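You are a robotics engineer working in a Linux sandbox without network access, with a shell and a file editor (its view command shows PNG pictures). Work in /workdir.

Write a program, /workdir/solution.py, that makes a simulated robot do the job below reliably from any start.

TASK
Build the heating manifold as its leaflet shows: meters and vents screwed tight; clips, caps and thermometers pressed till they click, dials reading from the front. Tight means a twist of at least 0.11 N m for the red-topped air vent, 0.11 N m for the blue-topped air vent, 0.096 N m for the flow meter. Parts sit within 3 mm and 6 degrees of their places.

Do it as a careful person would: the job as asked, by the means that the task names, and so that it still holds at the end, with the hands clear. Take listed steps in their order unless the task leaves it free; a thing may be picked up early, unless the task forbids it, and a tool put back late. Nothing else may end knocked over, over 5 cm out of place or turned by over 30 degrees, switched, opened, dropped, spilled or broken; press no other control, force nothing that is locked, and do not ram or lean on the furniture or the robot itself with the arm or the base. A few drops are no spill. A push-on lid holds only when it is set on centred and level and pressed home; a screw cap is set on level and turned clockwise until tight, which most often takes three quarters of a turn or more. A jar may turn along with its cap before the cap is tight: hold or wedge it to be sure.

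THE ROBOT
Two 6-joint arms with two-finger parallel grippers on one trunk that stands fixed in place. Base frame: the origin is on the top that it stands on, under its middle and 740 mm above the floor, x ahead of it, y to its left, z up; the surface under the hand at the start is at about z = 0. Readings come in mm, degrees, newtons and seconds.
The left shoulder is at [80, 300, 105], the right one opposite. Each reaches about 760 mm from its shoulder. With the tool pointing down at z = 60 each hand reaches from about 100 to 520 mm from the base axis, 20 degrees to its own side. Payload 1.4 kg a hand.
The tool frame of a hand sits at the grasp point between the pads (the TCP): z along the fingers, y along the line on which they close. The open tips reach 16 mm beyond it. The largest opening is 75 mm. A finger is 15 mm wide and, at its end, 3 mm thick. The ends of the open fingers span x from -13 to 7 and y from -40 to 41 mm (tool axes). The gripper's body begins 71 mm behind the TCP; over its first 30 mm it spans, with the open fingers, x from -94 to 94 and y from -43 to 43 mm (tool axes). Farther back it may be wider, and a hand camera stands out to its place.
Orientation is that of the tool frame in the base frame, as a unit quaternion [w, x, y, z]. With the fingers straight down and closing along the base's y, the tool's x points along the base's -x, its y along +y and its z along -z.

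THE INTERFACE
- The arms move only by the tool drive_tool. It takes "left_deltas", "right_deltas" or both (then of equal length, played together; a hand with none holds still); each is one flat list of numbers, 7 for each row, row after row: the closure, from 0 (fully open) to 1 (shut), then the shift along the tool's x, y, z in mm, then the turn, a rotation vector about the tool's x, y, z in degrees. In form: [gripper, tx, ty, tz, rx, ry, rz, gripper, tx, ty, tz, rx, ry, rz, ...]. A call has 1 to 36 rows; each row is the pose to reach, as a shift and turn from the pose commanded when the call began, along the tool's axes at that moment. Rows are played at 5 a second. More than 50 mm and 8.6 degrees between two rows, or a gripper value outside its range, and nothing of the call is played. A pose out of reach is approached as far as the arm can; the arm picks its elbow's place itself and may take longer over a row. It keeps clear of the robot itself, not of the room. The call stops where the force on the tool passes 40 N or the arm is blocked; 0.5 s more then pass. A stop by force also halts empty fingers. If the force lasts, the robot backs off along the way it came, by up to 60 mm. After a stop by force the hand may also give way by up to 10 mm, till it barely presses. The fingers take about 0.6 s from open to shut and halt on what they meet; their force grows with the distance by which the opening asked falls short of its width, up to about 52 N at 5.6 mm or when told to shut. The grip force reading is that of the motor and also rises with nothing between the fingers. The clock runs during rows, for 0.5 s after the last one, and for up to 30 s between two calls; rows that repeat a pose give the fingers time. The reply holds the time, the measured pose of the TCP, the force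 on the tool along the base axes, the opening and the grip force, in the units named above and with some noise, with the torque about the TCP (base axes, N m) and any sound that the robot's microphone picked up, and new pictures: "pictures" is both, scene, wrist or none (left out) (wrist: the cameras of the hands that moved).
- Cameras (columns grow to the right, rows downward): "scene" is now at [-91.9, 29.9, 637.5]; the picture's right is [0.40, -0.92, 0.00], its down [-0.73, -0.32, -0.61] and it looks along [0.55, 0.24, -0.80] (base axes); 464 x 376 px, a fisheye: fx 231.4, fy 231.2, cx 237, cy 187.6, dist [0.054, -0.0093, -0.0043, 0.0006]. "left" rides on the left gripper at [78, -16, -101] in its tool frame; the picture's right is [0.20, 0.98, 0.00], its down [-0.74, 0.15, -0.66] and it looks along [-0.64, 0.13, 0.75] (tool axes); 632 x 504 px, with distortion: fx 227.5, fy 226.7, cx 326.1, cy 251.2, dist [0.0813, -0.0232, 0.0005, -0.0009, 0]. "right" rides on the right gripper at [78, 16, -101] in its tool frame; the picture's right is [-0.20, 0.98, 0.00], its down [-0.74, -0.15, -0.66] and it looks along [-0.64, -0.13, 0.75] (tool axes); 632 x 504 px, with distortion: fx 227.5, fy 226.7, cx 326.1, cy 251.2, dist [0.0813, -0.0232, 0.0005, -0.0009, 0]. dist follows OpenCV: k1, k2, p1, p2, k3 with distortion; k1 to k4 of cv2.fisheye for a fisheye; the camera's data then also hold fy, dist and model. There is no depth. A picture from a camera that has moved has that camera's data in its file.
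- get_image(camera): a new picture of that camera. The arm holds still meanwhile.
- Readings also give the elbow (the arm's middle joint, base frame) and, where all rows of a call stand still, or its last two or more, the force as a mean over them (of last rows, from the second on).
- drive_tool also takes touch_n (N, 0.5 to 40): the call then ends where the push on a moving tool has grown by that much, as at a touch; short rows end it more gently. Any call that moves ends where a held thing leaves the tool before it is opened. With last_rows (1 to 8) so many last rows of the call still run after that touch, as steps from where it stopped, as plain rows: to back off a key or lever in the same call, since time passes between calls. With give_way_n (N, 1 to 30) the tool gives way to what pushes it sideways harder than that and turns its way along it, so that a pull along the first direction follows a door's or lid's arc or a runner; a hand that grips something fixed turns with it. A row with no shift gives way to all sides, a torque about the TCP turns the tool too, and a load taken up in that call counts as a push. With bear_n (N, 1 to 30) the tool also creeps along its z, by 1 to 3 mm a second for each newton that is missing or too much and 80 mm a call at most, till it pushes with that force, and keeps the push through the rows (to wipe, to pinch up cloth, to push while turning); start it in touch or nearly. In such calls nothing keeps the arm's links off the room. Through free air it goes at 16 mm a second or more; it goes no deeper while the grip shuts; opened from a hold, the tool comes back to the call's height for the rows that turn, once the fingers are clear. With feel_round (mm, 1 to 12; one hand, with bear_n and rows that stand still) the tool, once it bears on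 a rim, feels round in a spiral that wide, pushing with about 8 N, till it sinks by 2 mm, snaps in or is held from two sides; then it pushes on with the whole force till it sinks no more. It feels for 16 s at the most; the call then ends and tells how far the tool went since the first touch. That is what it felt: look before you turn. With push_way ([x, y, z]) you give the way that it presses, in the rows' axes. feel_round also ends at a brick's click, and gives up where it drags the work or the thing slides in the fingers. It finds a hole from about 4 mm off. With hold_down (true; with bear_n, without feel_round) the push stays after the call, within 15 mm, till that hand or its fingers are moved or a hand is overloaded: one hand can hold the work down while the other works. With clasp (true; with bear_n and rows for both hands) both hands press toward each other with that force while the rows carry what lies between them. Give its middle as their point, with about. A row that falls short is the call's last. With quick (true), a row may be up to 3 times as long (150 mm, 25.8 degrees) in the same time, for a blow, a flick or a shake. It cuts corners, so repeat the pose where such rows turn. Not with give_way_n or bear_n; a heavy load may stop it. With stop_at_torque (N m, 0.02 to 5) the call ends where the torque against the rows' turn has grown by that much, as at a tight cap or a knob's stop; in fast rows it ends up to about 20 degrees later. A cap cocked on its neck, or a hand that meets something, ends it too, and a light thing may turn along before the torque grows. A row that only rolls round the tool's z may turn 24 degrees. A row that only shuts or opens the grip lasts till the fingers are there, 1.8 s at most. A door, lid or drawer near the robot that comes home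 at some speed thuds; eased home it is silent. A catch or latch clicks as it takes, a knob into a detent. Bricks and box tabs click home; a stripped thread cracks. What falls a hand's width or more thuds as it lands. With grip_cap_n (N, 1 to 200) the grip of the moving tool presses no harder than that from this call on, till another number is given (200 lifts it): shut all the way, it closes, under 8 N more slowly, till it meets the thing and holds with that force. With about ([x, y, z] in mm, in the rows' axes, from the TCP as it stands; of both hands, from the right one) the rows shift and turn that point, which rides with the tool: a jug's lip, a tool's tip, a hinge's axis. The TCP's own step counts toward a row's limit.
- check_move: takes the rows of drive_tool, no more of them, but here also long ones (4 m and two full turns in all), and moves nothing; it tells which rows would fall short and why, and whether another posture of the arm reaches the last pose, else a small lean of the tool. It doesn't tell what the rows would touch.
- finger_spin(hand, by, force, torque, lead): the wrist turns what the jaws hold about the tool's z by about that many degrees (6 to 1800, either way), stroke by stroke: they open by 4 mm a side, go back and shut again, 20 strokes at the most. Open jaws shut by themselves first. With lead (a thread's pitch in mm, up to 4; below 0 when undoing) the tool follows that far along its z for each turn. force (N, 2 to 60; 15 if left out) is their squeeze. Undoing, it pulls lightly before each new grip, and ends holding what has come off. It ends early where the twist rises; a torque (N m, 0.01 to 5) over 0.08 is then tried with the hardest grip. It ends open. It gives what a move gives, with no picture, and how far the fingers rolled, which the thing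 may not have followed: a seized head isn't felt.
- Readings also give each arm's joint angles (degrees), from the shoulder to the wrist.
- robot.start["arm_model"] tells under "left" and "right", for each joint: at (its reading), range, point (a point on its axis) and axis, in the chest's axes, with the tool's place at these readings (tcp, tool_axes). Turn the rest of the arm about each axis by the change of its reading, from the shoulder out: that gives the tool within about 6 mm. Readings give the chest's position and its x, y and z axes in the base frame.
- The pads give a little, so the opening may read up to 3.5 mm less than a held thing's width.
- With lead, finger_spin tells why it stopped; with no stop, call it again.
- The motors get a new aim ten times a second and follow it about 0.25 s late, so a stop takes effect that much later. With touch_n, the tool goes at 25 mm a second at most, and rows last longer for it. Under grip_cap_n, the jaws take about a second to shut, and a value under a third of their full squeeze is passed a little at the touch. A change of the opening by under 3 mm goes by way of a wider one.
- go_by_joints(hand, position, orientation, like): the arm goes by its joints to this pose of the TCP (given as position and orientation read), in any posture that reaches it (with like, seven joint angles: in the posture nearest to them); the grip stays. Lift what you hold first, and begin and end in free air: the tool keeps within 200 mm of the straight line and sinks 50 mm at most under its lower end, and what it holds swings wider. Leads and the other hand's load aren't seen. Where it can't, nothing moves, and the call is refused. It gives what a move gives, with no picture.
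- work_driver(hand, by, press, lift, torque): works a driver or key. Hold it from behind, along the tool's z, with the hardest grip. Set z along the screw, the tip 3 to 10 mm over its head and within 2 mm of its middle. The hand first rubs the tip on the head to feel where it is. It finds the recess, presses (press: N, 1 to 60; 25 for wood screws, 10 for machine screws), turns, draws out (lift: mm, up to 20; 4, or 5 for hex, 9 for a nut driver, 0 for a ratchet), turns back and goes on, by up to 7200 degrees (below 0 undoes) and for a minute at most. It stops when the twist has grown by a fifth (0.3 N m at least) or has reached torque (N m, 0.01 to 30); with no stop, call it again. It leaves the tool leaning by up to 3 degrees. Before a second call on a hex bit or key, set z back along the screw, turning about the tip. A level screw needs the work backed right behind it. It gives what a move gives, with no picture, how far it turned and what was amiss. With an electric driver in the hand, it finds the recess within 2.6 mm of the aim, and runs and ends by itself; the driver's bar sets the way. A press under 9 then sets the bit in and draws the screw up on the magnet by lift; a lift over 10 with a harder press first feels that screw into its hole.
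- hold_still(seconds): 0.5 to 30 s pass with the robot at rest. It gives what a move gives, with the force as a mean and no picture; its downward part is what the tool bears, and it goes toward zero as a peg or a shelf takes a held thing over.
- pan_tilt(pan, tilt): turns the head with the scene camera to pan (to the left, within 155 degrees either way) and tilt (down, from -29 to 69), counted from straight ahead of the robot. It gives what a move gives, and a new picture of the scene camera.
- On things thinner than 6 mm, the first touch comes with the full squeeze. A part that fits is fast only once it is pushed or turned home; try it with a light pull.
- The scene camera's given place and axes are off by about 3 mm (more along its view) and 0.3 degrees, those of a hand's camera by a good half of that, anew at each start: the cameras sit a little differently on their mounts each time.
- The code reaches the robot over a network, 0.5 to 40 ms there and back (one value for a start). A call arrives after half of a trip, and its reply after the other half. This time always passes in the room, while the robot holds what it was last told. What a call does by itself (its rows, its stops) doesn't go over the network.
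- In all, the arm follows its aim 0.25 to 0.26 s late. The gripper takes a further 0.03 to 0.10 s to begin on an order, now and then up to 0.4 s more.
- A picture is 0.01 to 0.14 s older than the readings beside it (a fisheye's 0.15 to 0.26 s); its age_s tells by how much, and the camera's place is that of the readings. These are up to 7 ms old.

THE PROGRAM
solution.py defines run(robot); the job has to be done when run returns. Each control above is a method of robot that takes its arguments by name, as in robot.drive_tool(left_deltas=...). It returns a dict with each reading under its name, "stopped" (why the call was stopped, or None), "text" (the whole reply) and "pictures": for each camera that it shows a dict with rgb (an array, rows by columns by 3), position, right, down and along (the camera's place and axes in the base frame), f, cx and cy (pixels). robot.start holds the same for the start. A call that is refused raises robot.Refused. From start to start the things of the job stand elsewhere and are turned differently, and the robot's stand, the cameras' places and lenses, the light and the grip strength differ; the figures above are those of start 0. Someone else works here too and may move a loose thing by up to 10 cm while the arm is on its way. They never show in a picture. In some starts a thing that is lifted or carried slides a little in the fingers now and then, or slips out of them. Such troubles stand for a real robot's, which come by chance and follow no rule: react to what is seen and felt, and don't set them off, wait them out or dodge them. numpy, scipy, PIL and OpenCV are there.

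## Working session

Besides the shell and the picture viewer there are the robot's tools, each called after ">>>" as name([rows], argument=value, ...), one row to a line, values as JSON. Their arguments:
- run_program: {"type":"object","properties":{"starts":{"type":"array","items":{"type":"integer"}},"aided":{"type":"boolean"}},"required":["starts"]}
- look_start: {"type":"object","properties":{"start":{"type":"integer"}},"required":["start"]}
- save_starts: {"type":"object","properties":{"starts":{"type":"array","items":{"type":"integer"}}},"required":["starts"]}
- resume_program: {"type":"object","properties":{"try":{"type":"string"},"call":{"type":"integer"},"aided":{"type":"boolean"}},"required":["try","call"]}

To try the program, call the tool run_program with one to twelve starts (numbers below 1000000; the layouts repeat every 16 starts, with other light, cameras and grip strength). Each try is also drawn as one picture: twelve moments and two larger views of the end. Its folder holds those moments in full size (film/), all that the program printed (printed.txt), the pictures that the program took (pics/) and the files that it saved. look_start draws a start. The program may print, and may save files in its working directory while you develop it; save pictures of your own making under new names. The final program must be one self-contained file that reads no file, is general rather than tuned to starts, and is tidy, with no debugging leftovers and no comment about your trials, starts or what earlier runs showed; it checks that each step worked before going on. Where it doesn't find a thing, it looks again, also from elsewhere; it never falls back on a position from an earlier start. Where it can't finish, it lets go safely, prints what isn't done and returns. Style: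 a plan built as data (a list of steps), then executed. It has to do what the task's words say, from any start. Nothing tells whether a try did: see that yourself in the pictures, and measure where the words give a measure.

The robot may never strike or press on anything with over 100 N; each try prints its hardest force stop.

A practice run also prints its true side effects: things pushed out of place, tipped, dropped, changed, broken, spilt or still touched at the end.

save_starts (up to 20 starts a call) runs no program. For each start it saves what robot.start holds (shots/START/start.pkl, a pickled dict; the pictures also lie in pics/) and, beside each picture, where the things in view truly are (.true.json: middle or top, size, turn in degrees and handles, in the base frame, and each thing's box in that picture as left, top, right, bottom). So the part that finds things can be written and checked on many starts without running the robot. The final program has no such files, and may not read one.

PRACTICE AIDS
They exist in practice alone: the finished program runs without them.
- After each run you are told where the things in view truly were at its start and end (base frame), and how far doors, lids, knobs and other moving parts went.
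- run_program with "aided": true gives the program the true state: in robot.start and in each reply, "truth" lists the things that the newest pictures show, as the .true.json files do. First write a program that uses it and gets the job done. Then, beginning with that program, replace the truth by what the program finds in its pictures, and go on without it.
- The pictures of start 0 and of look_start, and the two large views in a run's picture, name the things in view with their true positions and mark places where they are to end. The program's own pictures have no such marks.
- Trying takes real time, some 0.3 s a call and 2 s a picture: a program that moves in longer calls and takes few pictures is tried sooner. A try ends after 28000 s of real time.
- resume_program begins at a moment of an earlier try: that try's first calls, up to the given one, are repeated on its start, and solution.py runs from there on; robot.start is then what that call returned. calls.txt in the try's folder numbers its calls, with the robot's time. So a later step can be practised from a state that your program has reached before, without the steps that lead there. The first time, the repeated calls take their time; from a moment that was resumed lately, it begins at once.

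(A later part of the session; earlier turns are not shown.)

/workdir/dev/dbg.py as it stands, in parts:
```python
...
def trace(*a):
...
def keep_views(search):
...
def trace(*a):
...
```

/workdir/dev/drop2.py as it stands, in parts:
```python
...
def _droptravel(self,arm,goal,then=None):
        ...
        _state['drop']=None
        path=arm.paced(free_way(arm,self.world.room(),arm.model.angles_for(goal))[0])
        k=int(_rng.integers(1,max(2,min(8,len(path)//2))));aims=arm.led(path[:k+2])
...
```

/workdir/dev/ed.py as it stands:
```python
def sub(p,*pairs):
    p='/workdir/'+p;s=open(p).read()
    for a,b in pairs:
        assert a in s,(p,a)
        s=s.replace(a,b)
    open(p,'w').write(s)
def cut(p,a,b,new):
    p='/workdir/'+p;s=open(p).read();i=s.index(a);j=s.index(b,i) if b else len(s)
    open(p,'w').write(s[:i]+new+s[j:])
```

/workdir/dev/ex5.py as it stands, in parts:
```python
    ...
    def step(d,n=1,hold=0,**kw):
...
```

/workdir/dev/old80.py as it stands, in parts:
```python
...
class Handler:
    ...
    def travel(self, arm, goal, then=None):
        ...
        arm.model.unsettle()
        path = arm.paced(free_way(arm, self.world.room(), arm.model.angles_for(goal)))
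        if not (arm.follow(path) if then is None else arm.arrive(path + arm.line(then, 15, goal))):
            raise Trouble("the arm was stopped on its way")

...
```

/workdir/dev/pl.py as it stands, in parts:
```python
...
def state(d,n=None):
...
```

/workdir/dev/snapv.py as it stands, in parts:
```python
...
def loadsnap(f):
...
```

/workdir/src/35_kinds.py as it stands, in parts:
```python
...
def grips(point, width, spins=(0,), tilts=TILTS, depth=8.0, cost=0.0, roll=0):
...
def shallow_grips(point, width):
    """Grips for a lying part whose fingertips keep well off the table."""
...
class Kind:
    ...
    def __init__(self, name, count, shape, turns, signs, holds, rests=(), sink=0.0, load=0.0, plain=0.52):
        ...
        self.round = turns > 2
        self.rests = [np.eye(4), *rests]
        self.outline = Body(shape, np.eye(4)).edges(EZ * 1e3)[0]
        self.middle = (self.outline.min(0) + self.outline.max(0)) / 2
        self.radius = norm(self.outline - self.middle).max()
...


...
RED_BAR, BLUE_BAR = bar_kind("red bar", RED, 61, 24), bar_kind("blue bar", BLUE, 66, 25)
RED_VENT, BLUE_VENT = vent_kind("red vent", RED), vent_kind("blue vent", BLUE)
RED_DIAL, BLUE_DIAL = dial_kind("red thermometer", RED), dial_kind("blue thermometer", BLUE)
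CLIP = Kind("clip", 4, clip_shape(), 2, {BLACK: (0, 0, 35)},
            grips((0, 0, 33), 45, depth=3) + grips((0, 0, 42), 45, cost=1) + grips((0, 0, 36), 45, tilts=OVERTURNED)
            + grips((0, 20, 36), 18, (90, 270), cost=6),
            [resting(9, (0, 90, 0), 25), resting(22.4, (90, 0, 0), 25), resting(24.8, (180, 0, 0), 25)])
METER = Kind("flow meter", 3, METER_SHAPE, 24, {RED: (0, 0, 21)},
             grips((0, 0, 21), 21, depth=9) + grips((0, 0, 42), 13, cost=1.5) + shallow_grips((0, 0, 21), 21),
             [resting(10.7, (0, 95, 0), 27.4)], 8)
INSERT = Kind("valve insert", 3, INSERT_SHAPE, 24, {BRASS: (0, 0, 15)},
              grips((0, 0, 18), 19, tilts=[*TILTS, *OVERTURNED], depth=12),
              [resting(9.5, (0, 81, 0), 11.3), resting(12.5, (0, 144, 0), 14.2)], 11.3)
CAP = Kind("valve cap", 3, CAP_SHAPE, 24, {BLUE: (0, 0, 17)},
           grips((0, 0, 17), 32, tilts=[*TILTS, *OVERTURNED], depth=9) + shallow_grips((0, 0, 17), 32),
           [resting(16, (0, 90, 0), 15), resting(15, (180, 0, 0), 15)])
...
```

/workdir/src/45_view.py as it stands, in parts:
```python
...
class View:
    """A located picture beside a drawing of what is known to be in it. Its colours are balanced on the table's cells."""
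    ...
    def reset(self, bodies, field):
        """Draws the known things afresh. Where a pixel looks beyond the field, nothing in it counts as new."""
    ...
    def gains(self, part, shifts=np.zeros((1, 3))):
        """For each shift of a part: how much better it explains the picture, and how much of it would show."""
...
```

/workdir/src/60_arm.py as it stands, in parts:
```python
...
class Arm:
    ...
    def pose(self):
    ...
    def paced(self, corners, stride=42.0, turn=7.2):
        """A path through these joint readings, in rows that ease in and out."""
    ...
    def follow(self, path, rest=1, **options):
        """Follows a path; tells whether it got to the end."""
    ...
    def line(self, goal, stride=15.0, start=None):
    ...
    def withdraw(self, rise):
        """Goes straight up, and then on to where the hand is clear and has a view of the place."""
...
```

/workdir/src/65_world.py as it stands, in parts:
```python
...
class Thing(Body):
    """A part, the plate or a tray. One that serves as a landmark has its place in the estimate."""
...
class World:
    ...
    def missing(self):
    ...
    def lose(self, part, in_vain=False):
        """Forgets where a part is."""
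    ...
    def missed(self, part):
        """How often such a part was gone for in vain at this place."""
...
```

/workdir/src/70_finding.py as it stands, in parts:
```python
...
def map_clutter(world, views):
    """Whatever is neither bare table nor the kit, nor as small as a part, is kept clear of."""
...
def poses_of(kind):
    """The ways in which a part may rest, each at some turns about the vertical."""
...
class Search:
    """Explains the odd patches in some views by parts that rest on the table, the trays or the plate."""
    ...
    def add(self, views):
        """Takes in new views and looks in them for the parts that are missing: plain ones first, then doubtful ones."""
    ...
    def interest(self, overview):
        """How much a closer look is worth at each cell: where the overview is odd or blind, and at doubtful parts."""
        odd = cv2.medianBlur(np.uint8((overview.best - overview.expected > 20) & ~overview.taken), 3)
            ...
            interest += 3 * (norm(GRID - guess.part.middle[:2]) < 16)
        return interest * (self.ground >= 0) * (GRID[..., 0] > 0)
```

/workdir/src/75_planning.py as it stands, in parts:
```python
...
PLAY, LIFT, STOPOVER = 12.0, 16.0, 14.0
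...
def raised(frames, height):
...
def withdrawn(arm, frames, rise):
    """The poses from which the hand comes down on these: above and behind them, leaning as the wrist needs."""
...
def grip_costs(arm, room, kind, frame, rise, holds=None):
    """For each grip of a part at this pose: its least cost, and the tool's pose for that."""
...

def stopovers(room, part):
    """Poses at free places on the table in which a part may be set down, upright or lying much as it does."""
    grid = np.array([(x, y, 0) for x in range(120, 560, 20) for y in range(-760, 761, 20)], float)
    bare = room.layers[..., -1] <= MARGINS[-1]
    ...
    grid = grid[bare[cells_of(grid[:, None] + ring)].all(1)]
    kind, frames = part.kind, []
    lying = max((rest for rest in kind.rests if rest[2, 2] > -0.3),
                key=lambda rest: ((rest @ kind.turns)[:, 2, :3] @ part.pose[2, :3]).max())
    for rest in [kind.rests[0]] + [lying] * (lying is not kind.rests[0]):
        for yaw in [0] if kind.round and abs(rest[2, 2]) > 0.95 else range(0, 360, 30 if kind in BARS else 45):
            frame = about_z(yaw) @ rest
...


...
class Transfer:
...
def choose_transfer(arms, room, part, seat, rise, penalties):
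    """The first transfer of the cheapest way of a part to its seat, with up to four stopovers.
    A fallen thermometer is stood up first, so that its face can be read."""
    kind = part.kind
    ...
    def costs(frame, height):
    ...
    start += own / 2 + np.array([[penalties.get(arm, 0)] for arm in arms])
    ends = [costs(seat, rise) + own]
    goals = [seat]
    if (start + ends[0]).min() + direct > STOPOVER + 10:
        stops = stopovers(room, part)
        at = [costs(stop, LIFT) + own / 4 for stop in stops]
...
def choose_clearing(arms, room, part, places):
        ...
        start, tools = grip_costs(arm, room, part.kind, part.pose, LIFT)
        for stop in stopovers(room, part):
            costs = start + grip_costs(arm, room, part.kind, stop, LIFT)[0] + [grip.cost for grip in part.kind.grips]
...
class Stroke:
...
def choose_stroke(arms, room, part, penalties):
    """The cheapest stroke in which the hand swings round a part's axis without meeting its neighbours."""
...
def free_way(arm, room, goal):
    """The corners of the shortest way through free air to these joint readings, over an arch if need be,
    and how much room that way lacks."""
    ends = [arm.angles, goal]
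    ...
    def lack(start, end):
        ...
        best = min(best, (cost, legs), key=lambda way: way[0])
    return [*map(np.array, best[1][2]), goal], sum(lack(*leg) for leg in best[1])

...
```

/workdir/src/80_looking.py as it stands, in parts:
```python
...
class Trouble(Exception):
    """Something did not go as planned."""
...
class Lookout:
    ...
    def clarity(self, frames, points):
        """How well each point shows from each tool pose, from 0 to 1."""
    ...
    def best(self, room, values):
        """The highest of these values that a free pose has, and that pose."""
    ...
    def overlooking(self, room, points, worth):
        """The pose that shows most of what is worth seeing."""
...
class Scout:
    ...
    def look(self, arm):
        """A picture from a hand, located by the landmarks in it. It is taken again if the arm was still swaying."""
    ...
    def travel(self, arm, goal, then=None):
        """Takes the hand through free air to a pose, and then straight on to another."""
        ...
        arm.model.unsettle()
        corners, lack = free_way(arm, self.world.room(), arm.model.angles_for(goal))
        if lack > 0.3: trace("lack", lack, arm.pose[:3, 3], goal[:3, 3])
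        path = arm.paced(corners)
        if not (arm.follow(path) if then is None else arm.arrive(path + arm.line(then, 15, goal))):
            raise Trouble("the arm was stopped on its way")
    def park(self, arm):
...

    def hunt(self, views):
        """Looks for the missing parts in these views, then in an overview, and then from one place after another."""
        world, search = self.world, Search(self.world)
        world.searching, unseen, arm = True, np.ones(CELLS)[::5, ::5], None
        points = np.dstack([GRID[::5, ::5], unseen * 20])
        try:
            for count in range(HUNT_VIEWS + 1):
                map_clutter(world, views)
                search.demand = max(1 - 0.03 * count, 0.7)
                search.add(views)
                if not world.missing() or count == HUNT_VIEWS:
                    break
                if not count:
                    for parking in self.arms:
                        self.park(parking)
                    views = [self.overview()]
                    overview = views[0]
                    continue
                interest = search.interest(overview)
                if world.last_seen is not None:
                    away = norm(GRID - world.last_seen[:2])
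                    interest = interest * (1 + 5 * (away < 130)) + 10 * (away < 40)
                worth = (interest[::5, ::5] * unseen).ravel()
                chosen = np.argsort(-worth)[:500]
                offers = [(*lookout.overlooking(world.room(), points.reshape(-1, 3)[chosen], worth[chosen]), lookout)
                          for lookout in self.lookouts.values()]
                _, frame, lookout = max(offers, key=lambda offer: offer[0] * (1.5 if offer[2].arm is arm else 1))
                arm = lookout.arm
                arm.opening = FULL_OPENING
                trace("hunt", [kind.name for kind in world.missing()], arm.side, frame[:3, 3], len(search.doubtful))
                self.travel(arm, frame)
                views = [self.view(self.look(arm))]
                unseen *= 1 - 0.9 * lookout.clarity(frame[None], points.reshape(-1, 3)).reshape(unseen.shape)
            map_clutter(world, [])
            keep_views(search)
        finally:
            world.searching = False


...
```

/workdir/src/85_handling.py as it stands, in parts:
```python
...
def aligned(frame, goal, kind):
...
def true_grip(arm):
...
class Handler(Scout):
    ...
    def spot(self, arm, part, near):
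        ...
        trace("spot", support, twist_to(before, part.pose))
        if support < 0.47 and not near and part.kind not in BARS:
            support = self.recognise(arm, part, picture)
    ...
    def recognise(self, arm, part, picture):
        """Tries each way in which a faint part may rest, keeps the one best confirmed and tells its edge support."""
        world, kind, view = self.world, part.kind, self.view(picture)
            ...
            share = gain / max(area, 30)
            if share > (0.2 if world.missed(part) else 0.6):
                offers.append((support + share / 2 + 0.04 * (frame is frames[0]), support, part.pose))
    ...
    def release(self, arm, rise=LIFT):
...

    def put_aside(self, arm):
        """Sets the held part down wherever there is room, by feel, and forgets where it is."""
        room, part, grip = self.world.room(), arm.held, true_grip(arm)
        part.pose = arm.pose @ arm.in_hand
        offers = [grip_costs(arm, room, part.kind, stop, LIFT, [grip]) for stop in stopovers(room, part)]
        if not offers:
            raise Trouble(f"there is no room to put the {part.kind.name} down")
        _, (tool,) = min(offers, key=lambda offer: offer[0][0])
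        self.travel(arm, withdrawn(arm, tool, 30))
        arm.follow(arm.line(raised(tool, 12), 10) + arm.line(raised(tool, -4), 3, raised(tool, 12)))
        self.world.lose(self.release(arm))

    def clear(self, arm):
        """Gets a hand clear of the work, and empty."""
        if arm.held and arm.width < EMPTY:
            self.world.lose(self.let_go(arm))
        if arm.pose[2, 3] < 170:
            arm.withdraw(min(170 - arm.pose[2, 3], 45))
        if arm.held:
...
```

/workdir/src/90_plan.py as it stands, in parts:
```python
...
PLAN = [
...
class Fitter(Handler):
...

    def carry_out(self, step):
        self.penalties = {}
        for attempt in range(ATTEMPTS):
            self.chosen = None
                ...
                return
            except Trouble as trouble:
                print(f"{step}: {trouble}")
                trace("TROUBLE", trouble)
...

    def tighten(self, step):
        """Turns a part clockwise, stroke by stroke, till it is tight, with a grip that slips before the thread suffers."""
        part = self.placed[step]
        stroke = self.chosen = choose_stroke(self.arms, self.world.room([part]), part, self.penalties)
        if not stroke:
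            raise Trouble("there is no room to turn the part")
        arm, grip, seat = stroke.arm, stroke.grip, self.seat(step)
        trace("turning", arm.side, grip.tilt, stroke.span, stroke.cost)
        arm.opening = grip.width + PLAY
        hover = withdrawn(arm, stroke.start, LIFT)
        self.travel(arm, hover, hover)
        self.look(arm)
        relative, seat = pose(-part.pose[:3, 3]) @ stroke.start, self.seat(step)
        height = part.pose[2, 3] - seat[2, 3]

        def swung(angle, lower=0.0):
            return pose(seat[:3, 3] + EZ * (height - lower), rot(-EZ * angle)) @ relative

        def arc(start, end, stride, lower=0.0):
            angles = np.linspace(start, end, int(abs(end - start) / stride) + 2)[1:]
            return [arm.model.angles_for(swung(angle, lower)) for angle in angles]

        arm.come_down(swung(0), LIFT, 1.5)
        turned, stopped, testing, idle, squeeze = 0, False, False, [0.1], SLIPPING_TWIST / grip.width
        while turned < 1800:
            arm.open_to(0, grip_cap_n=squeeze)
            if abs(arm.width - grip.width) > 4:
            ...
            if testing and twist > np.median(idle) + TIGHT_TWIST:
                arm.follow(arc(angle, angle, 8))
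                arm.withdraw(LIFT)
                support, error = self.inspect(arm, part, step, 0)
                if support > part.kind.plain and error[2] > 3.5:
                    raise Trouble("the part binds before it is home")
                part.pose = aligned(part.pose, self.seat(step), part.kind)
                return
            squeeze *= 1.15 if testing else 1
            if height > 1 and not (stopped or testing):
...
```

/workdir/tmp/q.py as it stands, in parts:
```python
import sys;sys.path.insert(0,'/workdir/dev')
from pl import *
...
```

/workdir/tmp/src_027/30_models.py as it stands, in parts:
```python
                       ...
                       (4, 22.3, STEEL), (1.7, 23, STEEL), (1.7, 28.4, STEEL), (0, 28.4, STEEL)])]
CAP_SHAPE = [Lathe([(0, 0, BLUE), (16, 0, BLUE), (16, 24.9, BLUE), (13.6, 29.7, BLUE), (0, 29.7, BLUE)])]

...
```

```bash
cd /workdir && export OMP_NUM_THREADS=1 OPENBLAS_NUM_THREADS=1 && cat > tmp/e1.py <<'E'
import sys;sys.path.insert(0,'/workdir/dev')
from ed import *
sub('src/75_planning.py',
('''def stopovers(room, part):
    """Poses at free places on the table in which a part may be set down, upright or lying much as it does."""
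''','''def stances(part):
    """How a part may be set down on its way: upright, or lying much as it does."""
    kind = part.kind
    lying = max(kind.steady, key=lambda rest: ((rest @ kind.turns)[:, 2, :3] @ part.pose[2, :3]).max())
    return [kind.steady[0]] + [lying] * (lying is not kind.steady[0])


def stopovers(room, kind, rests):
    """Poses at free places on the table in which a part may be set down in these ways."""
'''),
('''    kind, frames = part.kind, []
    lying = max((rest for rest in kind.rests if rest[2, 2] > -0.3),
                key=lambda rest: ((rest @ kind.turns)[:, 2, :3] @ part.pose[2, :3]).max())
    for rest in [kind.rests[0]] + [lying] * (lying is not kind.rests[0]):
''','''    frames = []
    for rest in rests:
'''),
('stops = stopovers(room, part)','stops = stopovers(room, kind, stances(part))'),
('for stop in stopovers(room, part):','for stop in stopovers(room, part.kind, stances(part)):'),
('''    A fallen thermometer is stood up first, so that its face can be read."""''',
 '''    A fallen thermometer is stood up first, so that its face can be read; after failures, so is any part."""'''),
('''    ends = [costs(seat, rise) + own]
''','''    steep = np.array([abs(grip.tilt) > 46 for grip in kind.grips])
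    ends = [costs(seat, rise) + own + 10 * steep * sum(penalties.get(arm, 0) for arm in arms)]
'''))
sub('src/35_kinds.py',
('''        self.rests = [np.eye(4), *rests]
''','''        self.rests = [np.eye(4), *rests]
        self.steady = [rest for rest in self.rests if rest[2, 2] > -0.3]
'''),
('''            + grips((0, 20, 36), 18, (90, 270), cost=6),''','''            + shallow_grips((0, 0, 36), 45) + grips((0, 20, 36), 18, (90, 270), cost=6),'''))
cut('src/85_handling.py','    def put_aside(self, arm):','    def clear(self, arm):','''    def put_aside(self, arm):
        """Sets the held part down by feel, if need be just as it hangs in the hand, and forgets where it is."""
        room, kind, grip = self.world.room(), arm.held.kind, true_grip(arm)
        hanging = pose(axes=rot(-EY * 15) @ DOWN) @ arm.in_hand
        hanging[:3, 3] = EZ * (hanging[2, 3] - min(apply(hanging, kind.hull)[:, 2].min(), -20))
        for rests in (kind.steady, [hanging]):
            offers = [grip_costs(arm, room, kind, stop, LIFT, [grip]) for stop in stopovers(room, kind, rests)]
            offers = [(cost, tool) for (cost,), (tool,) in offers if np.isfinite(cost)]
            if offers:
                break
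        else:
            raise Trouble(f"there is no room to put the {kind.name} down")
        tool = min(offers, key=lambda offer: offer[0])[1]
        self.travel(arm, withdrawn(arm, tool, 30))
        arm.follow(arm.line(raised(tool, 12), 10) + arm.line(raised(tool, -4), 3, raised(tool, 12)))
        self.world.lose(self.release(arm))

''')
E
python tmp/e1.py && cat > dev/pa.py <<'E'
from pl import *
H=state(os.path.basename(sorted(glob.glob('/workdir/runs/027*'))[0]),600);room=H.world.room();t0=time.time()
for kind in (CAP,METER,INSERT,CLIP,RED_DIAL,RED_VENT,RED_BAR):
  for arm in H.arms[:1]:
    res=[]
    for g in kind.grips[::max(1,len(kind.grips)//14)]:
        arm.grip=g;arm.in_hand=inv(g.frame);grip=true_grip(arm)
        hanging = pose(axes=rot(-EY * 15) @ DOWN) @ arm.in_hand
        hanging[:3, 3] = EZ * (hanging[2, 3] - min(apply(hanging, kind.hull)[:, 2].min(), -20))
        r=[]
        for rests in (kind.steady,[hanging]):
            o=[grip_costs(arm, room, kind, stop, LIFT, [grip]) for stop in stopovers(room, kind, rests)]
            r.append(min([c[0] for c,_ in o],default=-1))
        res.append('%d:%.0f/%.0f'%(g.tilt,*r))
    print(kind.name,*res)
print(time.time()-t0)
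E
python dev/pa.py
```

```text
valve cap -105:3/2 -82:2/2 -60:2/2 -37:3/2 -15:2/2 7:2/2 30:2/2 52:3/2 75:3/2 97:2/2 -135:inf/2 135:3/2 -90:2/2 75:2/2
flow meter -105:3/2 -75:3/3 -45:5/2 -15:2/2 15:2/2 45:2/2 75:3/2 105:3/3 -82:inf/3 -52:3/2 -22:2/2 7:2/2 37:2/2 67:inf/2 97:4/2 -75:2/2 105:2/2
valve insert -105:3/2 -90:3/2 -75:2/3 -60:2/2 -45:3/2 -30:2/2 -15:2/2 0:2/2 15:2/2 30:2/2 45:2/2 60:3/2 75:3/2 90:2/2 105:2/3 -135:inf/3 120:3/2 150:inf/3
clip -105:inf/3 -37:2/2 30:2/2 97:inf/3 -52:3/2 15:2/2 82:inf/2 150:inf/2 -97:2/2 -30:2/2 37:2/2 105:inf/3 -45:2/2 22:2/2 90:2/2
red thermometer -45:3/2 60:3/2 45:2/2 30:2/2 15:2/2 0:2/2 -15:2/2 -30:3/2 -45:3/2 60:inf/2 45:2/2 30:2/2 15:2/2 -75:inf/2 60:inf/2
red vent -105:3/2 -75:2/2 -45:2/2 -15:2/2 15:2/2 45:2/2 75:3/2 105:2/2 -82:2/2 -52:3/2 -22:2/2 7:2/2 37:2/2 67:3/2 97:2/2 -75:2/2 105:2/2
red bar -15:2/2 7:2/2 -15:2/2 7:2/2 -15:3/2 30:2/2 15:2/2 0:2/2 -15:2/2 30:2/2 -15:3/2 30:2/2 15:2/2 0:2/2 -15:2/2 30:2/2
33.404752016067505
```

```bash
cd /workdir && export OMP_NUM_THREADS=1 OPENBLAS_NUM_THREADS=1 && python - <<'E'
import sys;sys.path.insert(0,'/workdir/dev')
from ed import *
sub('src/30_models.py',
('''CAP_SHAPE = [Lathe([(0, 0, BLUE), (16, 0, BLUE), (16, 24.9, BLUE), (13.6, 29.7, BLUE), (0, 29.7, BLUE)])]''',
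'''CAP_SHAPE = [Lathe([(0, 25, BLACK), (13.2, 25, BLACK), (13.2, 9, BLUE), (13.2, 0, BLUE), (16, 0, BLUE), (16, 24.9, BLUE),
                    (13.6, 29.7, BLUE), (0, 29.7, BLUE)])]'''))
E
cat > dev/rc2.py <<'E'
from pl import *
KS={id(k.shape):k for k in KINDS}
def alts(p,B,O):
    k=KS[id(B[0].shape)];part=Thing(k.shape,B[0].pose,k)
    O=[b for b in O if not (b.shape is k.shape and norm(b.pose[:3,3]-part.pose[:3,3])<1)]
    def sight(sp):
        turning = 0 if part.spun else sp*40/k.radius
        return fit(p,[part],O,None,[PLANAR*[sp,sp,turning]])[2][0]
    p0=part.pose;ground=apply(p0,k.hull)[:,2].min();pix=p.project(part.middle);out=[]
    V=View(p,[b for b in O if b.held],NEARBY);V.reset([b for b in O if not b.held],np.ones(CELLS,bool))
    def share():
        g=V.gains(part)[:,0];return g[0]/max(g[1],30)
    for fr in [None]+poses_of(k):
        if fr is not None: m=apply(fr,k.middle);part.pose=moved(fr,p.on_level(pix,max(ground,0)+m[2])[0]-m)
        s=sight(3);same=(norm(part.pose[:3,2]-p0[:3,2])<.3 and (k.round or abs(part.pose[:3,0]@p0[:3,0])>.95))
        out.append((s,share(),same,part.pose[:3,2].round(1)))
    return k,out
key=sys.argv[1]
for d in sys.argv[2:]:
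  for f in sorted(glob.glob('/workdir/runs/%s/trace.txt'%d)):
    first=False
    for l in open(f):
        w=l.split()
        if len(w)>1 and w[1]=='==': first=key in l and 'bar' not in l
        if len(w)>1 and w[1]=='spot' and first:
            first=False
            sf=f[:-9]+'snaps/%04d_spot.pkl'%int(w[0])
            if not os.path.exists(sf): continue
            k,out=alts(*loadsnap(sf));a=out[0]
            o=max([x for x in out if not x[2]],key=lambda x:x[0]+x[1]/2)
            print(f.split('/')[-2],w[0],k.name,'was',w[2],'| %.2f/%.2f'%a[:2],a[3],'| other %.2f/%.2f'%o[:2],o[3],'FLIP' if o[0]+o[1]/2>a[0]+a[1]/2+.04 else '',flush=True)
E
(python dev/rc2.py cap '028*' '027_start15[0-3]' > tmp/r1.txt &  python dev/rc2.py 'meter [' '028_start20[39]' > tmp/r2.txt; wait); cat tmp/r1.txt; grep -v thermo tmp/r2.txt
```

```text
028_start200 484 valve cap was 0.92 | 0.92/0.96 [0. 0. 1.] | other 0.69/0.93 [-1.   0.1  0. ] 
028_start200 502 valve cap was 0.91 | 0.91/0.93 [0. 0. 1.] | other 0.73/0.91 [-0.8  0.6  0. ] 
028_start200 513 valve cap was 0.92 | 0.92/0.94 [0. 0. 1.] | other 0.66/0.90 [-1.   0.1  0. ] 
028_start200 537 valve cap was 0.92 | 0.92/0.95 [0. 0. 1.] | other 0.72/0.91 [-0.9 -0.4  0. ] 
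028_start200 549 valve cap was 0.92 | 0.92/0.94 [0. 0. 1.] | other 0.68/0.91 [-0.8  0.6  0. ] 
028_start203 601 valve cap was 0.91 | 0.91/0.95 [0. 0. 1.] | other 0.66/0.91 [-1.   0.1  0. ] 
028_start203 614 valve cap was 0.91 | 0.91/0.94 [0. 0. 1.] | other 0.67/0.92 [-0.8 -0.6  0. ] 
028_start203 633 valve cap was 0.92 | 0.92/0.89 [0. 0. 1.] | other 0.46/0.85 [-0.5  0.9  0. ] 
028_start203 644 valve cap was 0.49 | 0.48/0.83 [0. 0. 1.] | other 0.80/0.88 [ 0.8 -0.6  0. ] FLIP
028_start203 654 valve cap was 0.91 | 0.91/0.94 [0. 0. 1.] | other 0.56/0.93 [-0. -1.  0.] 
028_start203 674 valve cap was 0.81 | 0.84/0.97 [-0.8  0.5  0. ] | other 0.91/0.96 [ 0.8 -0.5  0. ] FLIP
028_start203 686 valve cap was 0.65 | 0.65/0.80 [0. 0. 1.] | other 0.80/0.77 [ 0.8 -0.5  0. ] FLIP
028_start203 745 valve cap was 0.61 | 0.61/0.56 [0. 0. 1.] | other 0.85/0.56 [-0.2 -1.   0. ] FLIP
028_start203 803 valve cap was 0.66 | 0.66/0.82 [0. 0. 1.] | other 0.77/0.80 [ 0. -1.  0.] FLIP
028_start203 865 valve cap was 0.45 | 0.44/0.64 [0. 0. 1.] | other 0.81/0.88 [-0.3 -1.   0. ] FLIP
028_start203 868 valve cap was 0.75 | 0.75/0.97 [-0.3 -1.   0. ] | other 0.74/0.97 [-1.   0.3  0. ] 
028_start206 722 valve cap was 0.90 | 0.91/0.94 [0. 0. 1.] | other 0.59/0.85 [-1.  -0.3  0. ] 
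028_start206 734 valve cap was 0.93 | 0.93/0.97 [0. 0. 1.] | other 0.68/0.94 [-1.   0.1  0. ] 
028_start206 757 valve cap was 0.89 | 0.90/0.94 [0. 0. 1.] | other 0.66/0.91 [-1.  -0.1  0. ] 
028_start206 777 valve cap was 0.90 | 0.90/0.91 [0. 0. 1.] | other 0.59/0.84 [-1.  -0.3  0. ] 
028_start209 224 valve cap was 0.88 | 0.88/0.87 [0. 0. 1.] | other 0.66/0.82 [-0.5  0.9  0. ] 
027_start151 422 valve cap was 0.90 | 0.91/0.93 [0. 0. 1.] | other 0.55/0.93 [-0. -1.  0.] 
027_start151 441 valve cap was 0.90 | 0.90/0.94 [0. 0. 1.] | other 0.68/0.90 [-0.8  0.6  0. ] 
027_start151 462 valve cap was 0.90 | 0.90/0.94 [0. 0. 1.] | other 0.67/0.93 [-0.9 -0.4  0. ] 
027_start152 451 valve cap was 0.90 | 0.91/0.96 [0. 0. 1.] | other 0.67/0.94 [-1.   0.1  0. ] 
027_start152 473 valve cap was 0.90 | 0.90/0.94 [0. 0. 1.] | other 0.64/0.91 [-0.8  0.6  0. ] 
027_start152 486 valve cap was 0.93 | 0.93/0.90 [0. 0. 1.] | other 0.56/0.90 [-0.5 -0.9  0. ] 
027_start152 506 valve cap was 0.91 | 0.91/0.94 [0. 0. 1.] | other 0.72/0.92 [-0.9 -0.4  0. ] 
027_start153 413 valve cap was 0.92 | 0.92/0.93 [0. 0. 1.] | other 0.59/0.92 [ 0.9 -0.5  0. ] 
027_start153 432 valve cap was 0.93 | 0.93/0.94 [0. 0. 1.] | other 0.73/0.94 [-1.  -0.1  0. ] 
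027_start153 450 valve cap was 0.92 | 0.92/0.95 [0. 0. 1.] | other 0.58/0.92 [ 0.5 -0.9  0. ] 
028_start203 331 flow meter was 0.71 | 0.71/0.80 [0. 0. 1.] | other 0.23/0.01 [-0.9  0.4 -0.1] 
028_start203 342 flow meter was 0.68 | 0.68/0.76 [0. 0. 1.] | other 0.20/0.16 [ 1.  -0.  -0.1] 
028_start203 358 flow meter was 0.67 | 0.68/0.80 [0. 0. 1.] | other 0.18/0.08 [ 0.9  0.5 -0.1] 
028_start203 369 flow meter was 0.72 | 0.72/0.80 [0. 0. 1.] | other 0.19/0.22 [ 0.5 -0.8 -0.1] 
028_start203 507 flow meter was 0.19 | 0.17/-0.06 [0. 0. 1.] | other 0.24/0.53 [ 0.9 -0.4 -0.1] FLIP
028_start209 160 flow meter was 0.72 | 0.72/0.78 [0. 0. 1.] | other 0.27/0.19 [ 1.  -0.1 -0.1] 
028_start209 172 flow meter was 0.71 | 0.71/0.82 [0. 0. 1.] | other 0.19/0.15 [ 1.   0.  -0.1] 
028_start209 188 flow meter was 0.69 | 0.70/0.81 [0. 0. 1.] | other 0.22/0.15 [ 1.   0.1 -0.1] 
028_start209 203 flow meter was 0.54 | 0.54/0.67 [-0.2 -1.  -0.1] | other 0.25/0.18 [0. 0. 1.] 
028_start209 216 flow meter was 0.12 | 0.13/-0.28 [0. 0. 1.] | other 0.25/0.16 [ 0.   1.  -0.1] FLIP
028_start209 237 flow meter was 0.45 | 0.45/0.49 [ 1.   0.3 -0.1] | other 0.19/0.12 [0. 0. 1.] 
028_start209 257 flow meter was 0.44 | 0.44/0.52 [ 1.   0.3 -0.1] | other 0.20/0.14 [0. 0. 1.] 
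028_start209 274 flow meter was 0.71 | 0.71/0.90 [-0.7 -0.7 -0.1] | other 0.26/0.38 [0. 0. 1.] 
```

```bash
cd /workdir && python - <<'E'
import sys;sys.path.insert(0,'/workdir/dev')
from ed import *
sub('src/85_handling.py',
('''        if support < 0.47 and not near and part.kind not in BARS:''','''        if (support < 0.47 or part.kind in self.world.lost) and not near and part.kind not in BARS:'''),
('''"""Tries each way in which a faint part may rest, keeps the one best confirmed and tells its edge support."""''',
 '''"""Tries each way in which a faint or fallen part may rest, keeps the best and tells its edge support."""'''),
('''            if share > (0.2 if world.missed(part) else 0.6):''','''            if support > 0.43 or share > (0.2 if world.missed(part) else 0.6):'''))
E
cat src/10_geometry.py; sed -n 125,189p src/50_kinematics.py; grep -n "trace(\|snap(\|keep_views\|true_error" src/*.py | cut -c1-150
```

```text
import copy
import functools
import itertools
from dataclasses import dataclass

import cv2
import numpy as np
from scipy.linalg import block_diag
from scipy.spatial import ConvexHull
from scipy.spatial.transform import Rotation

# ---------------------------------------------------------------------------
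# Geometry: lengths in mm, angles in degrees, poses as 4 x 4 matrices
# ---------------------------------------------------------------------------

RAD = np.pi / 180
EX, EY, EZ = np.eye(3)
DOWN = np.diag([-1.0, 1.0, -1.0])


def rot(vector):
    return cv2.Rodrigues(np.asarray(vector, float) * RAD)[0]


def rotvec(matrix):
    return Rotation.from_matrix(matrix).as_rotvec() / RAD


def pose(place=(0, 0, 0), axes=np.eye(3)):
    out = np.eye(4)
    out[:3, :3], out[:3, 3] = axes, place
    return out


def inv(frame):
    return pose(-frame[:3, :3].T @ frame[:3, 3], frame[:3, :3].T)


def apply(frame, points):
    return np.asarray(points, float) @ frame[:3, :3].T + frame[:3, 3]


def moved(frame, twist):
    """The frame shifted, and turned about its own origin, along the outer axes."""
    turn = rot(twist[3:]) if len(twist) > 3 else np.eye(3)
    return pose(frame[:3, 3] + twist[:3], turn @ frame[:3, :3])


def twist_to(start, end):
    return np.r_[end[:3, 3] - start[:3, 3], rotvec(end[:3, :3] @ start[:3, :3].T)]


def norm(vector):
    return np.linalg.norm(vector, axis=-1)


def unit(vector):
    return vector / np.maximum(norm(vector), 1e-9)[..., None]


def heading(vector):
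    return np.arctan2(vector[1], vector[0]) / RAD


def wrap(angle, period=360):
    return (angle + period / 2) % period - period / 2


def angle_between(a, b):
    return np.arctan2(norm(np.cross(a, b)), a @ b) / RAD


def swing(a, b):
    """The smallest rotation that takes direction a to direction b."""
    return rot(unit(np.cross(a, b) + 1e-8 * EX) * angle_between(a, b))


class Picture:
    """A camera picture with its lens model."""

    def __init__(self, data):
        self.rgb = data["rgb"]
        self.size = np.array(self.rgb.shape[1::-1])
        self.focal = np.array([data["f"], data["fy"]])
        self.centre = np.array([data["cx"], data["cy"]])
        self.dist = np.array(data["dist"], float)
        self.fisheye = data["model"] == "fisheye"
        axes = np.array([data["right"], data["down"], data["along"]]).T
        self.given = pose(data["position"], Rotation.from_matrix(axes).as_matrix())
        self.pose = self.given
        self.smooth = cv2.GaussianBlur(self.rgb.astype(np.float32), (0, 0), 0.6)

    def project(self, points):
        local = (np.asarray(points, float) - self.pose[:3, 3]) @ self.pose[:3, :3]
        d = self.dist
        if self.fisheye:
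            r = norm(local[..., :2]) + 1e-9
            t = np.arctan2(r, local[..., 2])
            flat = local[..., :2] * (t * np.polyval([*d[::-1], 1], t * t) / r)[..., None]
        else:
            flat = local[..., :2] / np.maximum(local[..., 2:], 1e-3)
            r2 = (flat ** 2).sum(-1, keepdims=True)
            skew = d[[3, 2]]
            radial = np.polyval([d[4], d[1], d[0], 1], np.minimum(r2, 3.2))
            flat = flat * (radial + 2 * (flat @ skew)[..., None]) + r2 * skew
        return flat * self.focal + self.centre

    def rays(self, pixels):
        pixels = np.asarray(pixels, float).reshape(-1, 1, 2)
        lens = np.eye(3)
        lens[[0, 1], [0, 1]], lens[:2, 2] = self.focal, self.centre
        if self.fisheye:
            flat = cv2.fisheye.undistortPoints(pixels, lens, self.dist)
        else:
            flat = cv2.undistortPointsIter(pixels, lens, self.dist, None, None, (1, 12, 0))
        flat = flat.reshape(-1, 2)
        return unit(np.c_[flat, np.ones(len(flat))]) @ self.pose[:3, :3].T

    def on_level(self, pixels, z):
        rays = self.rays(pixels)
        return self.pose[:3, 3] + rays * ((z - self.pose[2, 3]) / rays[:, 2:])

    def inside(self, pixels, margin=3):
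        return ((pixels > margin) & (pixels < self.size - 1 - margin)).all(-1)

    def colours(self, pixels):
        grid = pixels.astype(np.float32).reshape(len(pixels), -1, 2)
        out = cv2.remap(self.smooth, grid, None, cv2.INTER_LINEAR, borderMode=cv2.BORDER_REPLICATE)
        return out.reshape(pixels.shape[:-1] + (3,))

    def __init__(self, start, side, estimate):
        self.kin, self.estimate = Kinematics(start, side), estimate
        self.offsets = estimate.add(np.zeros(6), [1.5, 1.0, 1.0, 2.0, 2.0, 2.0])
        self.sags = estimate.add([0, 0.06, 0.08, 0.3, 0.85, 0.6], [0, 0.03, 0.05, 0.1, 0.2, 0.4])
        self.stand = estimate.add(np.zeros(6), [7, 7, 3, 0.7, 0.7, 0.5])
        self.mount = estimate.add(np.zeros(6), [2, 1.5, 2.5, 0.25, 0.25, 0.25])
        self.local = estimate.add(np.zeros(6), self.LOCAL)
        self.camera = inv(read_pose(start, side)) @ Picture(start["pictures"][side]).given
        self.sense, self.load = np.zeros(6), 0.0

    def unsettle(self):
        """What held only for the last posture is forgotten."""
        self.estimate.reset(self.local, 0, self.LOCAL * (1 + self.load))

    def weights(self, angles):
        """The torque of gravity about each joint."""
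        tool, points, axes = self.kin.forward(angles)
        masses = ((points[2], 1.0, 1), (points[3], 0.8, 2), (apply(tool, [-25, 0, -110]), 1.0, 5),
                  (tool[:3, 3], self.load, 5))
        return sum(mass * 9.81e-3 * (axes * np.cross(EZ, place - points)).sum(1) * (np.arange(6) <= last)
                   for place, mass, last in masses)

    def slack(self, angles):
        mean = self.estimate.mean
        return mean[self.offsets] + mean[self.sags] * self.weights(angles) - self.PLAY * self.sense

    def footing(self):
        return moved(pose(self.kin.base), self.estimate.mean[self.stand]) @ pose(-self.kin.base)

    def tool_pose(self, angles):
        frame = self.footing() @ self.kin.forward(angles + self.slack(angles))[0]
        return moved(frame, self.estimate.mean[self.local])

    def camera_pose(self, angles):
        return self.tool_pose(angles) @ moved(self.camera, self.estimate.mean[self.mount])

    def camera_jacobian(self, angles):
        tool, points, axes = self.kin.forward(angles + self.slack(angles))
        eye = apply(tool, self.camera[:3, 3])
        jacobian = np.zeros((6, len(self.estimate.mean)))
        jacobian[:, self.offsets] = screws(points, axes, eye)
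        jacobian[:, self.sags] = jacobian[:, self.offsets] * self.weights(angles)
        for index, origin, frame in ((self.stand, self.kin.base, np.eye(3)), (self.mount, eye, tool[:3, :3]),
                                     (self.local, tool[:3, 3], np.eye(3))):
            jacobian[:3, index[:3]] = frame
            jacobian[:, index[3:]] = screws(origin, frame.T, eye)
        return jacobian

    def angles_for(self, frame):
        """The readings at which the tool truly has this pose."""
        angles = self.kin.exact(inv(self.footing()) @ moved(frame, -self.estimate.mean[self.local]))
        return angles - self.slack(angles)

    def reach(self, frames):
        """Rough readings for an array of true poses, and the degrees left to the nearest limit."""
        angles, stretch = self.kin.inverse(inv(self.footing()) @ frames)
        angles = angles - self.estimate.mean[self.offsets]
        margin = np.minimum(angles - self.kin.range[:, 0], self.kin.range[:, 1] - angles).min(-1)
        return angles, np.minimum(margin, stretch - 3 * abs(self.estimate.mean[self.offsets[2]]))


def read_pose(reply, side):
    w, x, y, z = reply[side + "_orientation"]
    return pose(reply[side + "_position"], Rotation.from_quat([x, y, z, w]).as_matrix())
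src/60_arm.py:105:            trace("came", error)
src/70_finding.py:226:        trace("offer", part, (self.demand, share), guess.support)
src/80_looking.py:79:                trace("retake")
src/80_looking.py:100:        if lack > 0.3: trace("lack", lack, arm.pose[:3, 3], goal[:3, 3])
src/80_looking.py:177:                trace("hunt", [kind.name for kind in world.missing()], arm.side, frame[:3, 3], len(search.doubtful))
src/80_looking.py:182:            keep_views(search)
src/85_handling.py:41:        snap("spot", picture, [part], self.world.things + arm.bodies())
src/85_handling.py:42:        trace("spot", support, twist_to(before, part.pose))
src/85_handling.py:68:        trace("recognise", support, twist_to(frames[0], part.pose), np.array(sorted(offer[0] * 10 for offer in offers)[::-1][:4]
src/85_handling.py:89:        trace("shut", arm.width, twist_to(arm.pose, part.pose @ relative))
src/85_handling.py:141:        snap("gauge", picture, [part], self.world.things + arm.bodies())
src/85_handling.py:142:        trace("gauge", np.array([one[0] * 10 for one in fits[:3]] + [support * 10] * (len(fits) > 3)), twist_to(arm.in_hand, in
src/85_handling.py:162:        trace("colour", vent.kind.name, redness(vent, [view]))
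src/85_handling.py:196:        trace("down", height_over(arm, goal))
src/90_plan.py:80:                trace("TROUBLE", trouble)
src/90_plan.py:125:            trace("==", transfer.part.kind.name, transfer.part.middle, arm.side, transfer.grip.tilt, transfer.cost, transfer.final 
src/90_plan.py:196:            trace("sink", stalls, twist_to(tool, arm.pose))
src/90_plan.py:207:            trace("press", force, twist_to(holding_pose(arm, seat), arm.pose), arm.heard.strip())
src/90_plan.py:222:            snap("confirm", picture, [part], self.world.things + arm.bodies())
src/90_plan.py:223:            trace("confirm", support, offset, true_error(self, part, seat))
src/90_plan.py:236:        trace("turning", arm.side, grip.tilt, stroke.span, stroke.cost)
src/90_plan.py:263:            trace(" turn", turned, angle, stopped, twist * 100, twist_to(swung(angle), arm.pose)[:3], arm.width, true_error(self, p
```

```bash
cd /workdir && export OMP_NUM_THREADS=1 OPENBLAS_NUM_THREADS=1 && cat > tmp/e2.py <<'E'
import sys;sys.path.insert(0,'/workdir/dev')
from ed import *
sub('src/10_geometry.py',('import copy\n','''"""Builds the heating manifold.

The leaflet is the list PLAN near the end of this file. The parts are found by laying models of them on the
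pictures. The plate, the trays and the bars serve as landmarks, from which the program learns where the soft arms
truly are. Each step is checked by eye, ear or torque, and is tried again if it has not worked.
"""

import copy
'''))
sub('src/75_planning.py',
('''    """The corners of the shortest way through free air to these joint readings, over an arch if need be,
    and how much room that way lacks."""''','''    """The corners of the shortest way through free air to these joint readings, over an arch if need be."""'''),
('''    return [*map(np.array, best[1][2]), goal], sum(lack(*leg) for leg in best[1])''','''    return [*map(np.array, best[1][2]), goal]'''))
sub('src/80_looking.py',
('''        corners, lack = free_way(arm, self.world.room(), arm.model.angles_for(goal))
        if lack > 0.3: trace("lack", lack, arm.pose[:3, 3], goal[:3, 3])
        path = arm.paced(corners)
''','''        path = arm.paced(free_way(arm, self.world.room(), arm.model.angles_for(goal)))
'''),
('''# ---------------------------------------------------------------------------


class Trouble''','''# ---------------------------------------------------------------------------

# Views of the kit that show an arm's errors: a place over the plate on the arm's side, a least tilt and a roll.
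CHECK_VIEWS = [((-90, 380, 170), 0, 0), ((20, 330, 165), 15, -50), ((-30, 250, 140), 5, 60), ((0, 100, 140), 10, -80),
               ((20, 0, 130), 15, 80)]
HUNT_VIEWS = 14


class Trouble'''))
cut('src/80_looking.py','    def hunt(self, views):',None,'''    def hunt(self, views):
        """Looks for the missing parts, in these views first, and is less and less demanding."""
        world, search = self.world, Search(self.world)
        world.searching = True
        try:
            for count, batch in enumerate(itertools.chain([views], self.further_views(search))):
                map_clutter(world, batch)
                search.demand = max(1 - 0.03 * count, 0.7)
                search.add(batch)
                if not world.missing():
                    break
            map_clutter(world, [])
            keep_views(search)
        finally:
            world.searching = False

    def further_views(self, search):
        """An overview, and then one close view after another of whatever is most worth seeing."""
        for arm in self.arms:
            self.park(arm)
        overview, arm = self.overview(), None
        yield [overview]
        points = np.dstack([GRID, np.full(CELLS, 20)])[::5, ::5].reshape(-1, 3)
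        unseen = np.ones(len(points))
        for _ in range(HUNT_VIEWS):
            worth = search.interest(overview)[::5, ::5].ravel() * unseen
            chosen = np.argsort(-worth)[:500]
            offers = [(*lookout.overlooking(self.world.room(), points[chosen], worth[chosen]), lookout)
                      for lookout in self.lookouts.values()]
            _, frame, lookout = max(offers, key=lambda offer: offer[0] * (1.5 if offer[2].arm is arm else 1))
            arm = lookout.arm
            arm.opening = FULL_OPENING
            trace("hunt", [kind.name for kind in self.world.missing()], arm.side, frame[:3, 3], len(search.doubtful))
            self.travel(arm, frame)
            view = self.view(self.look(arm))
            unseen *= 1 - 0.9 * lookout.clarity(frame[None], points)[0]
            yield [view]
''')
sub('src/70_finding.py',
('''        """How much a closer look is worth at each cell: where the overview is odd or blind, and at doubtful parts."""''',
'''        """How much a closer look is worth at each cell: where the overview is odd or blind, at doubtful parts,
        and near where a part was lost."""'''),
('''        return interest * (self.ground >= 0) * (GRID[..., 0] > 0)
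''','''        interest = interest * (self.ground >= 0) * (GRID[..., 0] > 0)
        if self.world.last_seen is None:
            return interest
        away = norm(GRID - self.world.last_seen[:2])
        return interest * (1 + 5 * (away < 130)) + 10 * (away < 40)
'''))
cut('src/90_plan.py','    def tighten(self, step):','        def swung(angle','''    def tighten(self, step):
        """Screws a part tight that has been set in, and looks whether it has gone all the way down."""
        part = self.placed[step]
        stroke = self.chosen = choose_stroke(self.arms, self.world.room([part]), part, self.penalties)
        if not stroke:
            raise Trouble("there is no room to turn the part")
        arm = stroke.arm
        trace("turning", arm.side, stroke.grip.tilt, stroke.span, stroke.cost)
        arm.opening = stroke.grip.width + PLAY
        hover = withdrawn(arm, stroke.start, LIFT)
        self.travel(arm, hover, hover)
        self.look(arm)
        self.turn(part, stroke, self.seat(step))
        arm.withdraw(LIFT)
        support, error = self.inspect(arm, part, step, 0)
        if support > part.kind.plain and error[2] > 3.5:
            raise Trouble("the part binds before it is home")
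        part.pose = aligned(part.pose, self.seat(step), part.kind)

    def turn(self, part, stroke, seat):
        """Turns a part clockwise, stroke by stroke, till a slow test stroke finds it tight.
        The grip is so light that it slips before the thread suffers."""
        arm, grip = stroke.arm, stroke.grip
        relative, height = pose(-part.pose[:3, 3]) @ stroke.start, part.pose[2, 3] - seat[2, 3]

''')
sub('src/90_plan.py',
('''                arm.follow(arc(angle, angle, 8))
                arm.withdraw(LIFT)
                support, error = self.inspect(arm, part, step, 0)
                if support > part.kind.plain and error[2] > 3.5:
                    raise Trouble("the part binds before it is home")
                part.pose = aligned(part.pose, self.seat(step), part.kind)
                return
''','''                arm.follow(arc(angle, angle, 8))
                return
'''),
('''    def carry_out(self, step):
''','''    def carry_out(self, step):
        """Does a step. Each failure makes the arm and the grip that were chosen less attractive."""
'''),
('''            except Trouble as trouble:
                print(f"{step}: {trouble}")''','''            except (Trouble, self.robot.Refused) as trouble:
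                print(f"{step}: {trouble}")'''),
('''            except Trouble as trouble:
                print(f"{arm.side} arm''','''            except (Trouble, self.robot.Refused) as trouble:
                print(f"{arm.side} arm'''))
sub('dev/drop2.py',('arm.model.angles_for(goal))[0])','arm.model.angles_for(goal)))'))
E
python tmp/e2.py; grep -n "free_way" dev/*.py | cut -c1-160
cat > dev/mk.sh <<'E'
#!/bin/bash
cd /workdir
if [ $# -eq 0 ]; then cat src/*.py | grep -v -E '^ *(trace|snap|keep_views)\(' > solution.py; else cat src/*.py "$@" > solution.py; fi
python -c "import ast;ast.parse(open('solution.py').read())"
E
dev/mk.sh; wc -l solution.py; awk 'length>120{print FILENAME":"FNR": "length}' solution.py | wc -l; python -m pyflakes solution.py 2>&1 | head; grep -n "true_error\|trace\|snap(" solution.py; for f in src/*.py; do awk 'length>120 && !/^ *(trace|snap)\(/{print FILENAME":"FNR": "$0}' $f; done
```

```text
dev/drop.py:7:        path=arm.paced(free_way(arm,self.world.room(),arm.model.angles_for(goal))[0])
dev/drop2.py:20:        path=arm.paced(free_way(arm,self.world.room(),arm.model.angles_for(goal)))
dev/old80.py:57:        path = arm.paced(free_way(arm, self.world.room(), arm.model.angles_for(goal)))
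2529 solution.py
15
python3.13: No module named pyflakes
src/30_models.py:48:             solids += [Lathe([(16, 51, BRASS), (16, 57, BRASS), (12.6, 57, BRASS)], (x, 0, 0)), tube(12.6, 9, 57, 66, x)]
src/30_models.py:73: CAP_SHAPE = [Lathe([(0, 25, BLACK), (13.2, 25, BLACK), (13.2, 9, BLUE), (13.2, 0, BLUE), (16, 0, BLUE), (16, 24.9, BLUE),
src/45_view.py:26:     """For each material, each pixel's log likelihood in tenths. The table, the greenest near thing, sets the balance."""
src/45_view.py:43:     """A located picture beside a drawing of what is known to be in it. Its colours are balanced on the table's cells."""
src/60_arm.py:96:         return [self.model.angles_for(frame) for frame in between(self.pose if start is None else start, goal, stride, 6)]
src/60_arm.py:135:         return [Body([Lathe([(0, -40, HAND), (50, -40, HAND), (50, norm(b - a) + 30, HAND), (0, norm(b - a) + 30, HAND)],
src/65_world.py:49:         if self.relief[0] is None or abs(apply(self.relief[0], np.eye(3) * 150) - apply(self.pose, np.eye(3) * 150)).max() > 0.5:
src/65_world.py:108:         return sum(part.kind in BARS or miss.upright == part.upright and norm(miss.middle - part.middle) < 8 for miss in near)
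src/70_finding.py:126:         sunk = [Guess(0, Thing(INSERT.shape, pose(hole + EZ * (TRAY_TOP - INSERT.sink)), INSERT), TRAY_TOP - INSERT.sink)
src/75_planning.py:58:     forearm = np.stack([elbow + (end - elbow) * t + across * y - EZ * 40 for t in (0, 0.4, 0.7, 1) for y in (-35, 0, 35)], -2)
src/75_planning.py:103:         costs[widths == width] = station_costs(arm, room, some.reshape(-1, 4, 4), width + PLAY, rise).reshape(len(some), -1)
src/75_planning.py:224:         frames = np.array([arm.model.tool_pose(angles) for angles in np.linspace(start, end, int(length(start, end)) + 2)])
src/80_looking.py:78:         return View(picture, [body for arm in self.arms for body in arm.links() + self.in_view_of(arm)], self.world.table)
src/80_looking.py:143:                 able = (arm.model.reach(frames)[1] > 5) & (hand_margins(arm, world.room(), frames, FULL_OPENING) > 12).all(-1)
src/90_plan.py:194:             arm.follow(arm.line(stage, 2.5) + [arm.model.angles_for(frame) for frame in [*circle, stage] * (stalls > 0)])
```

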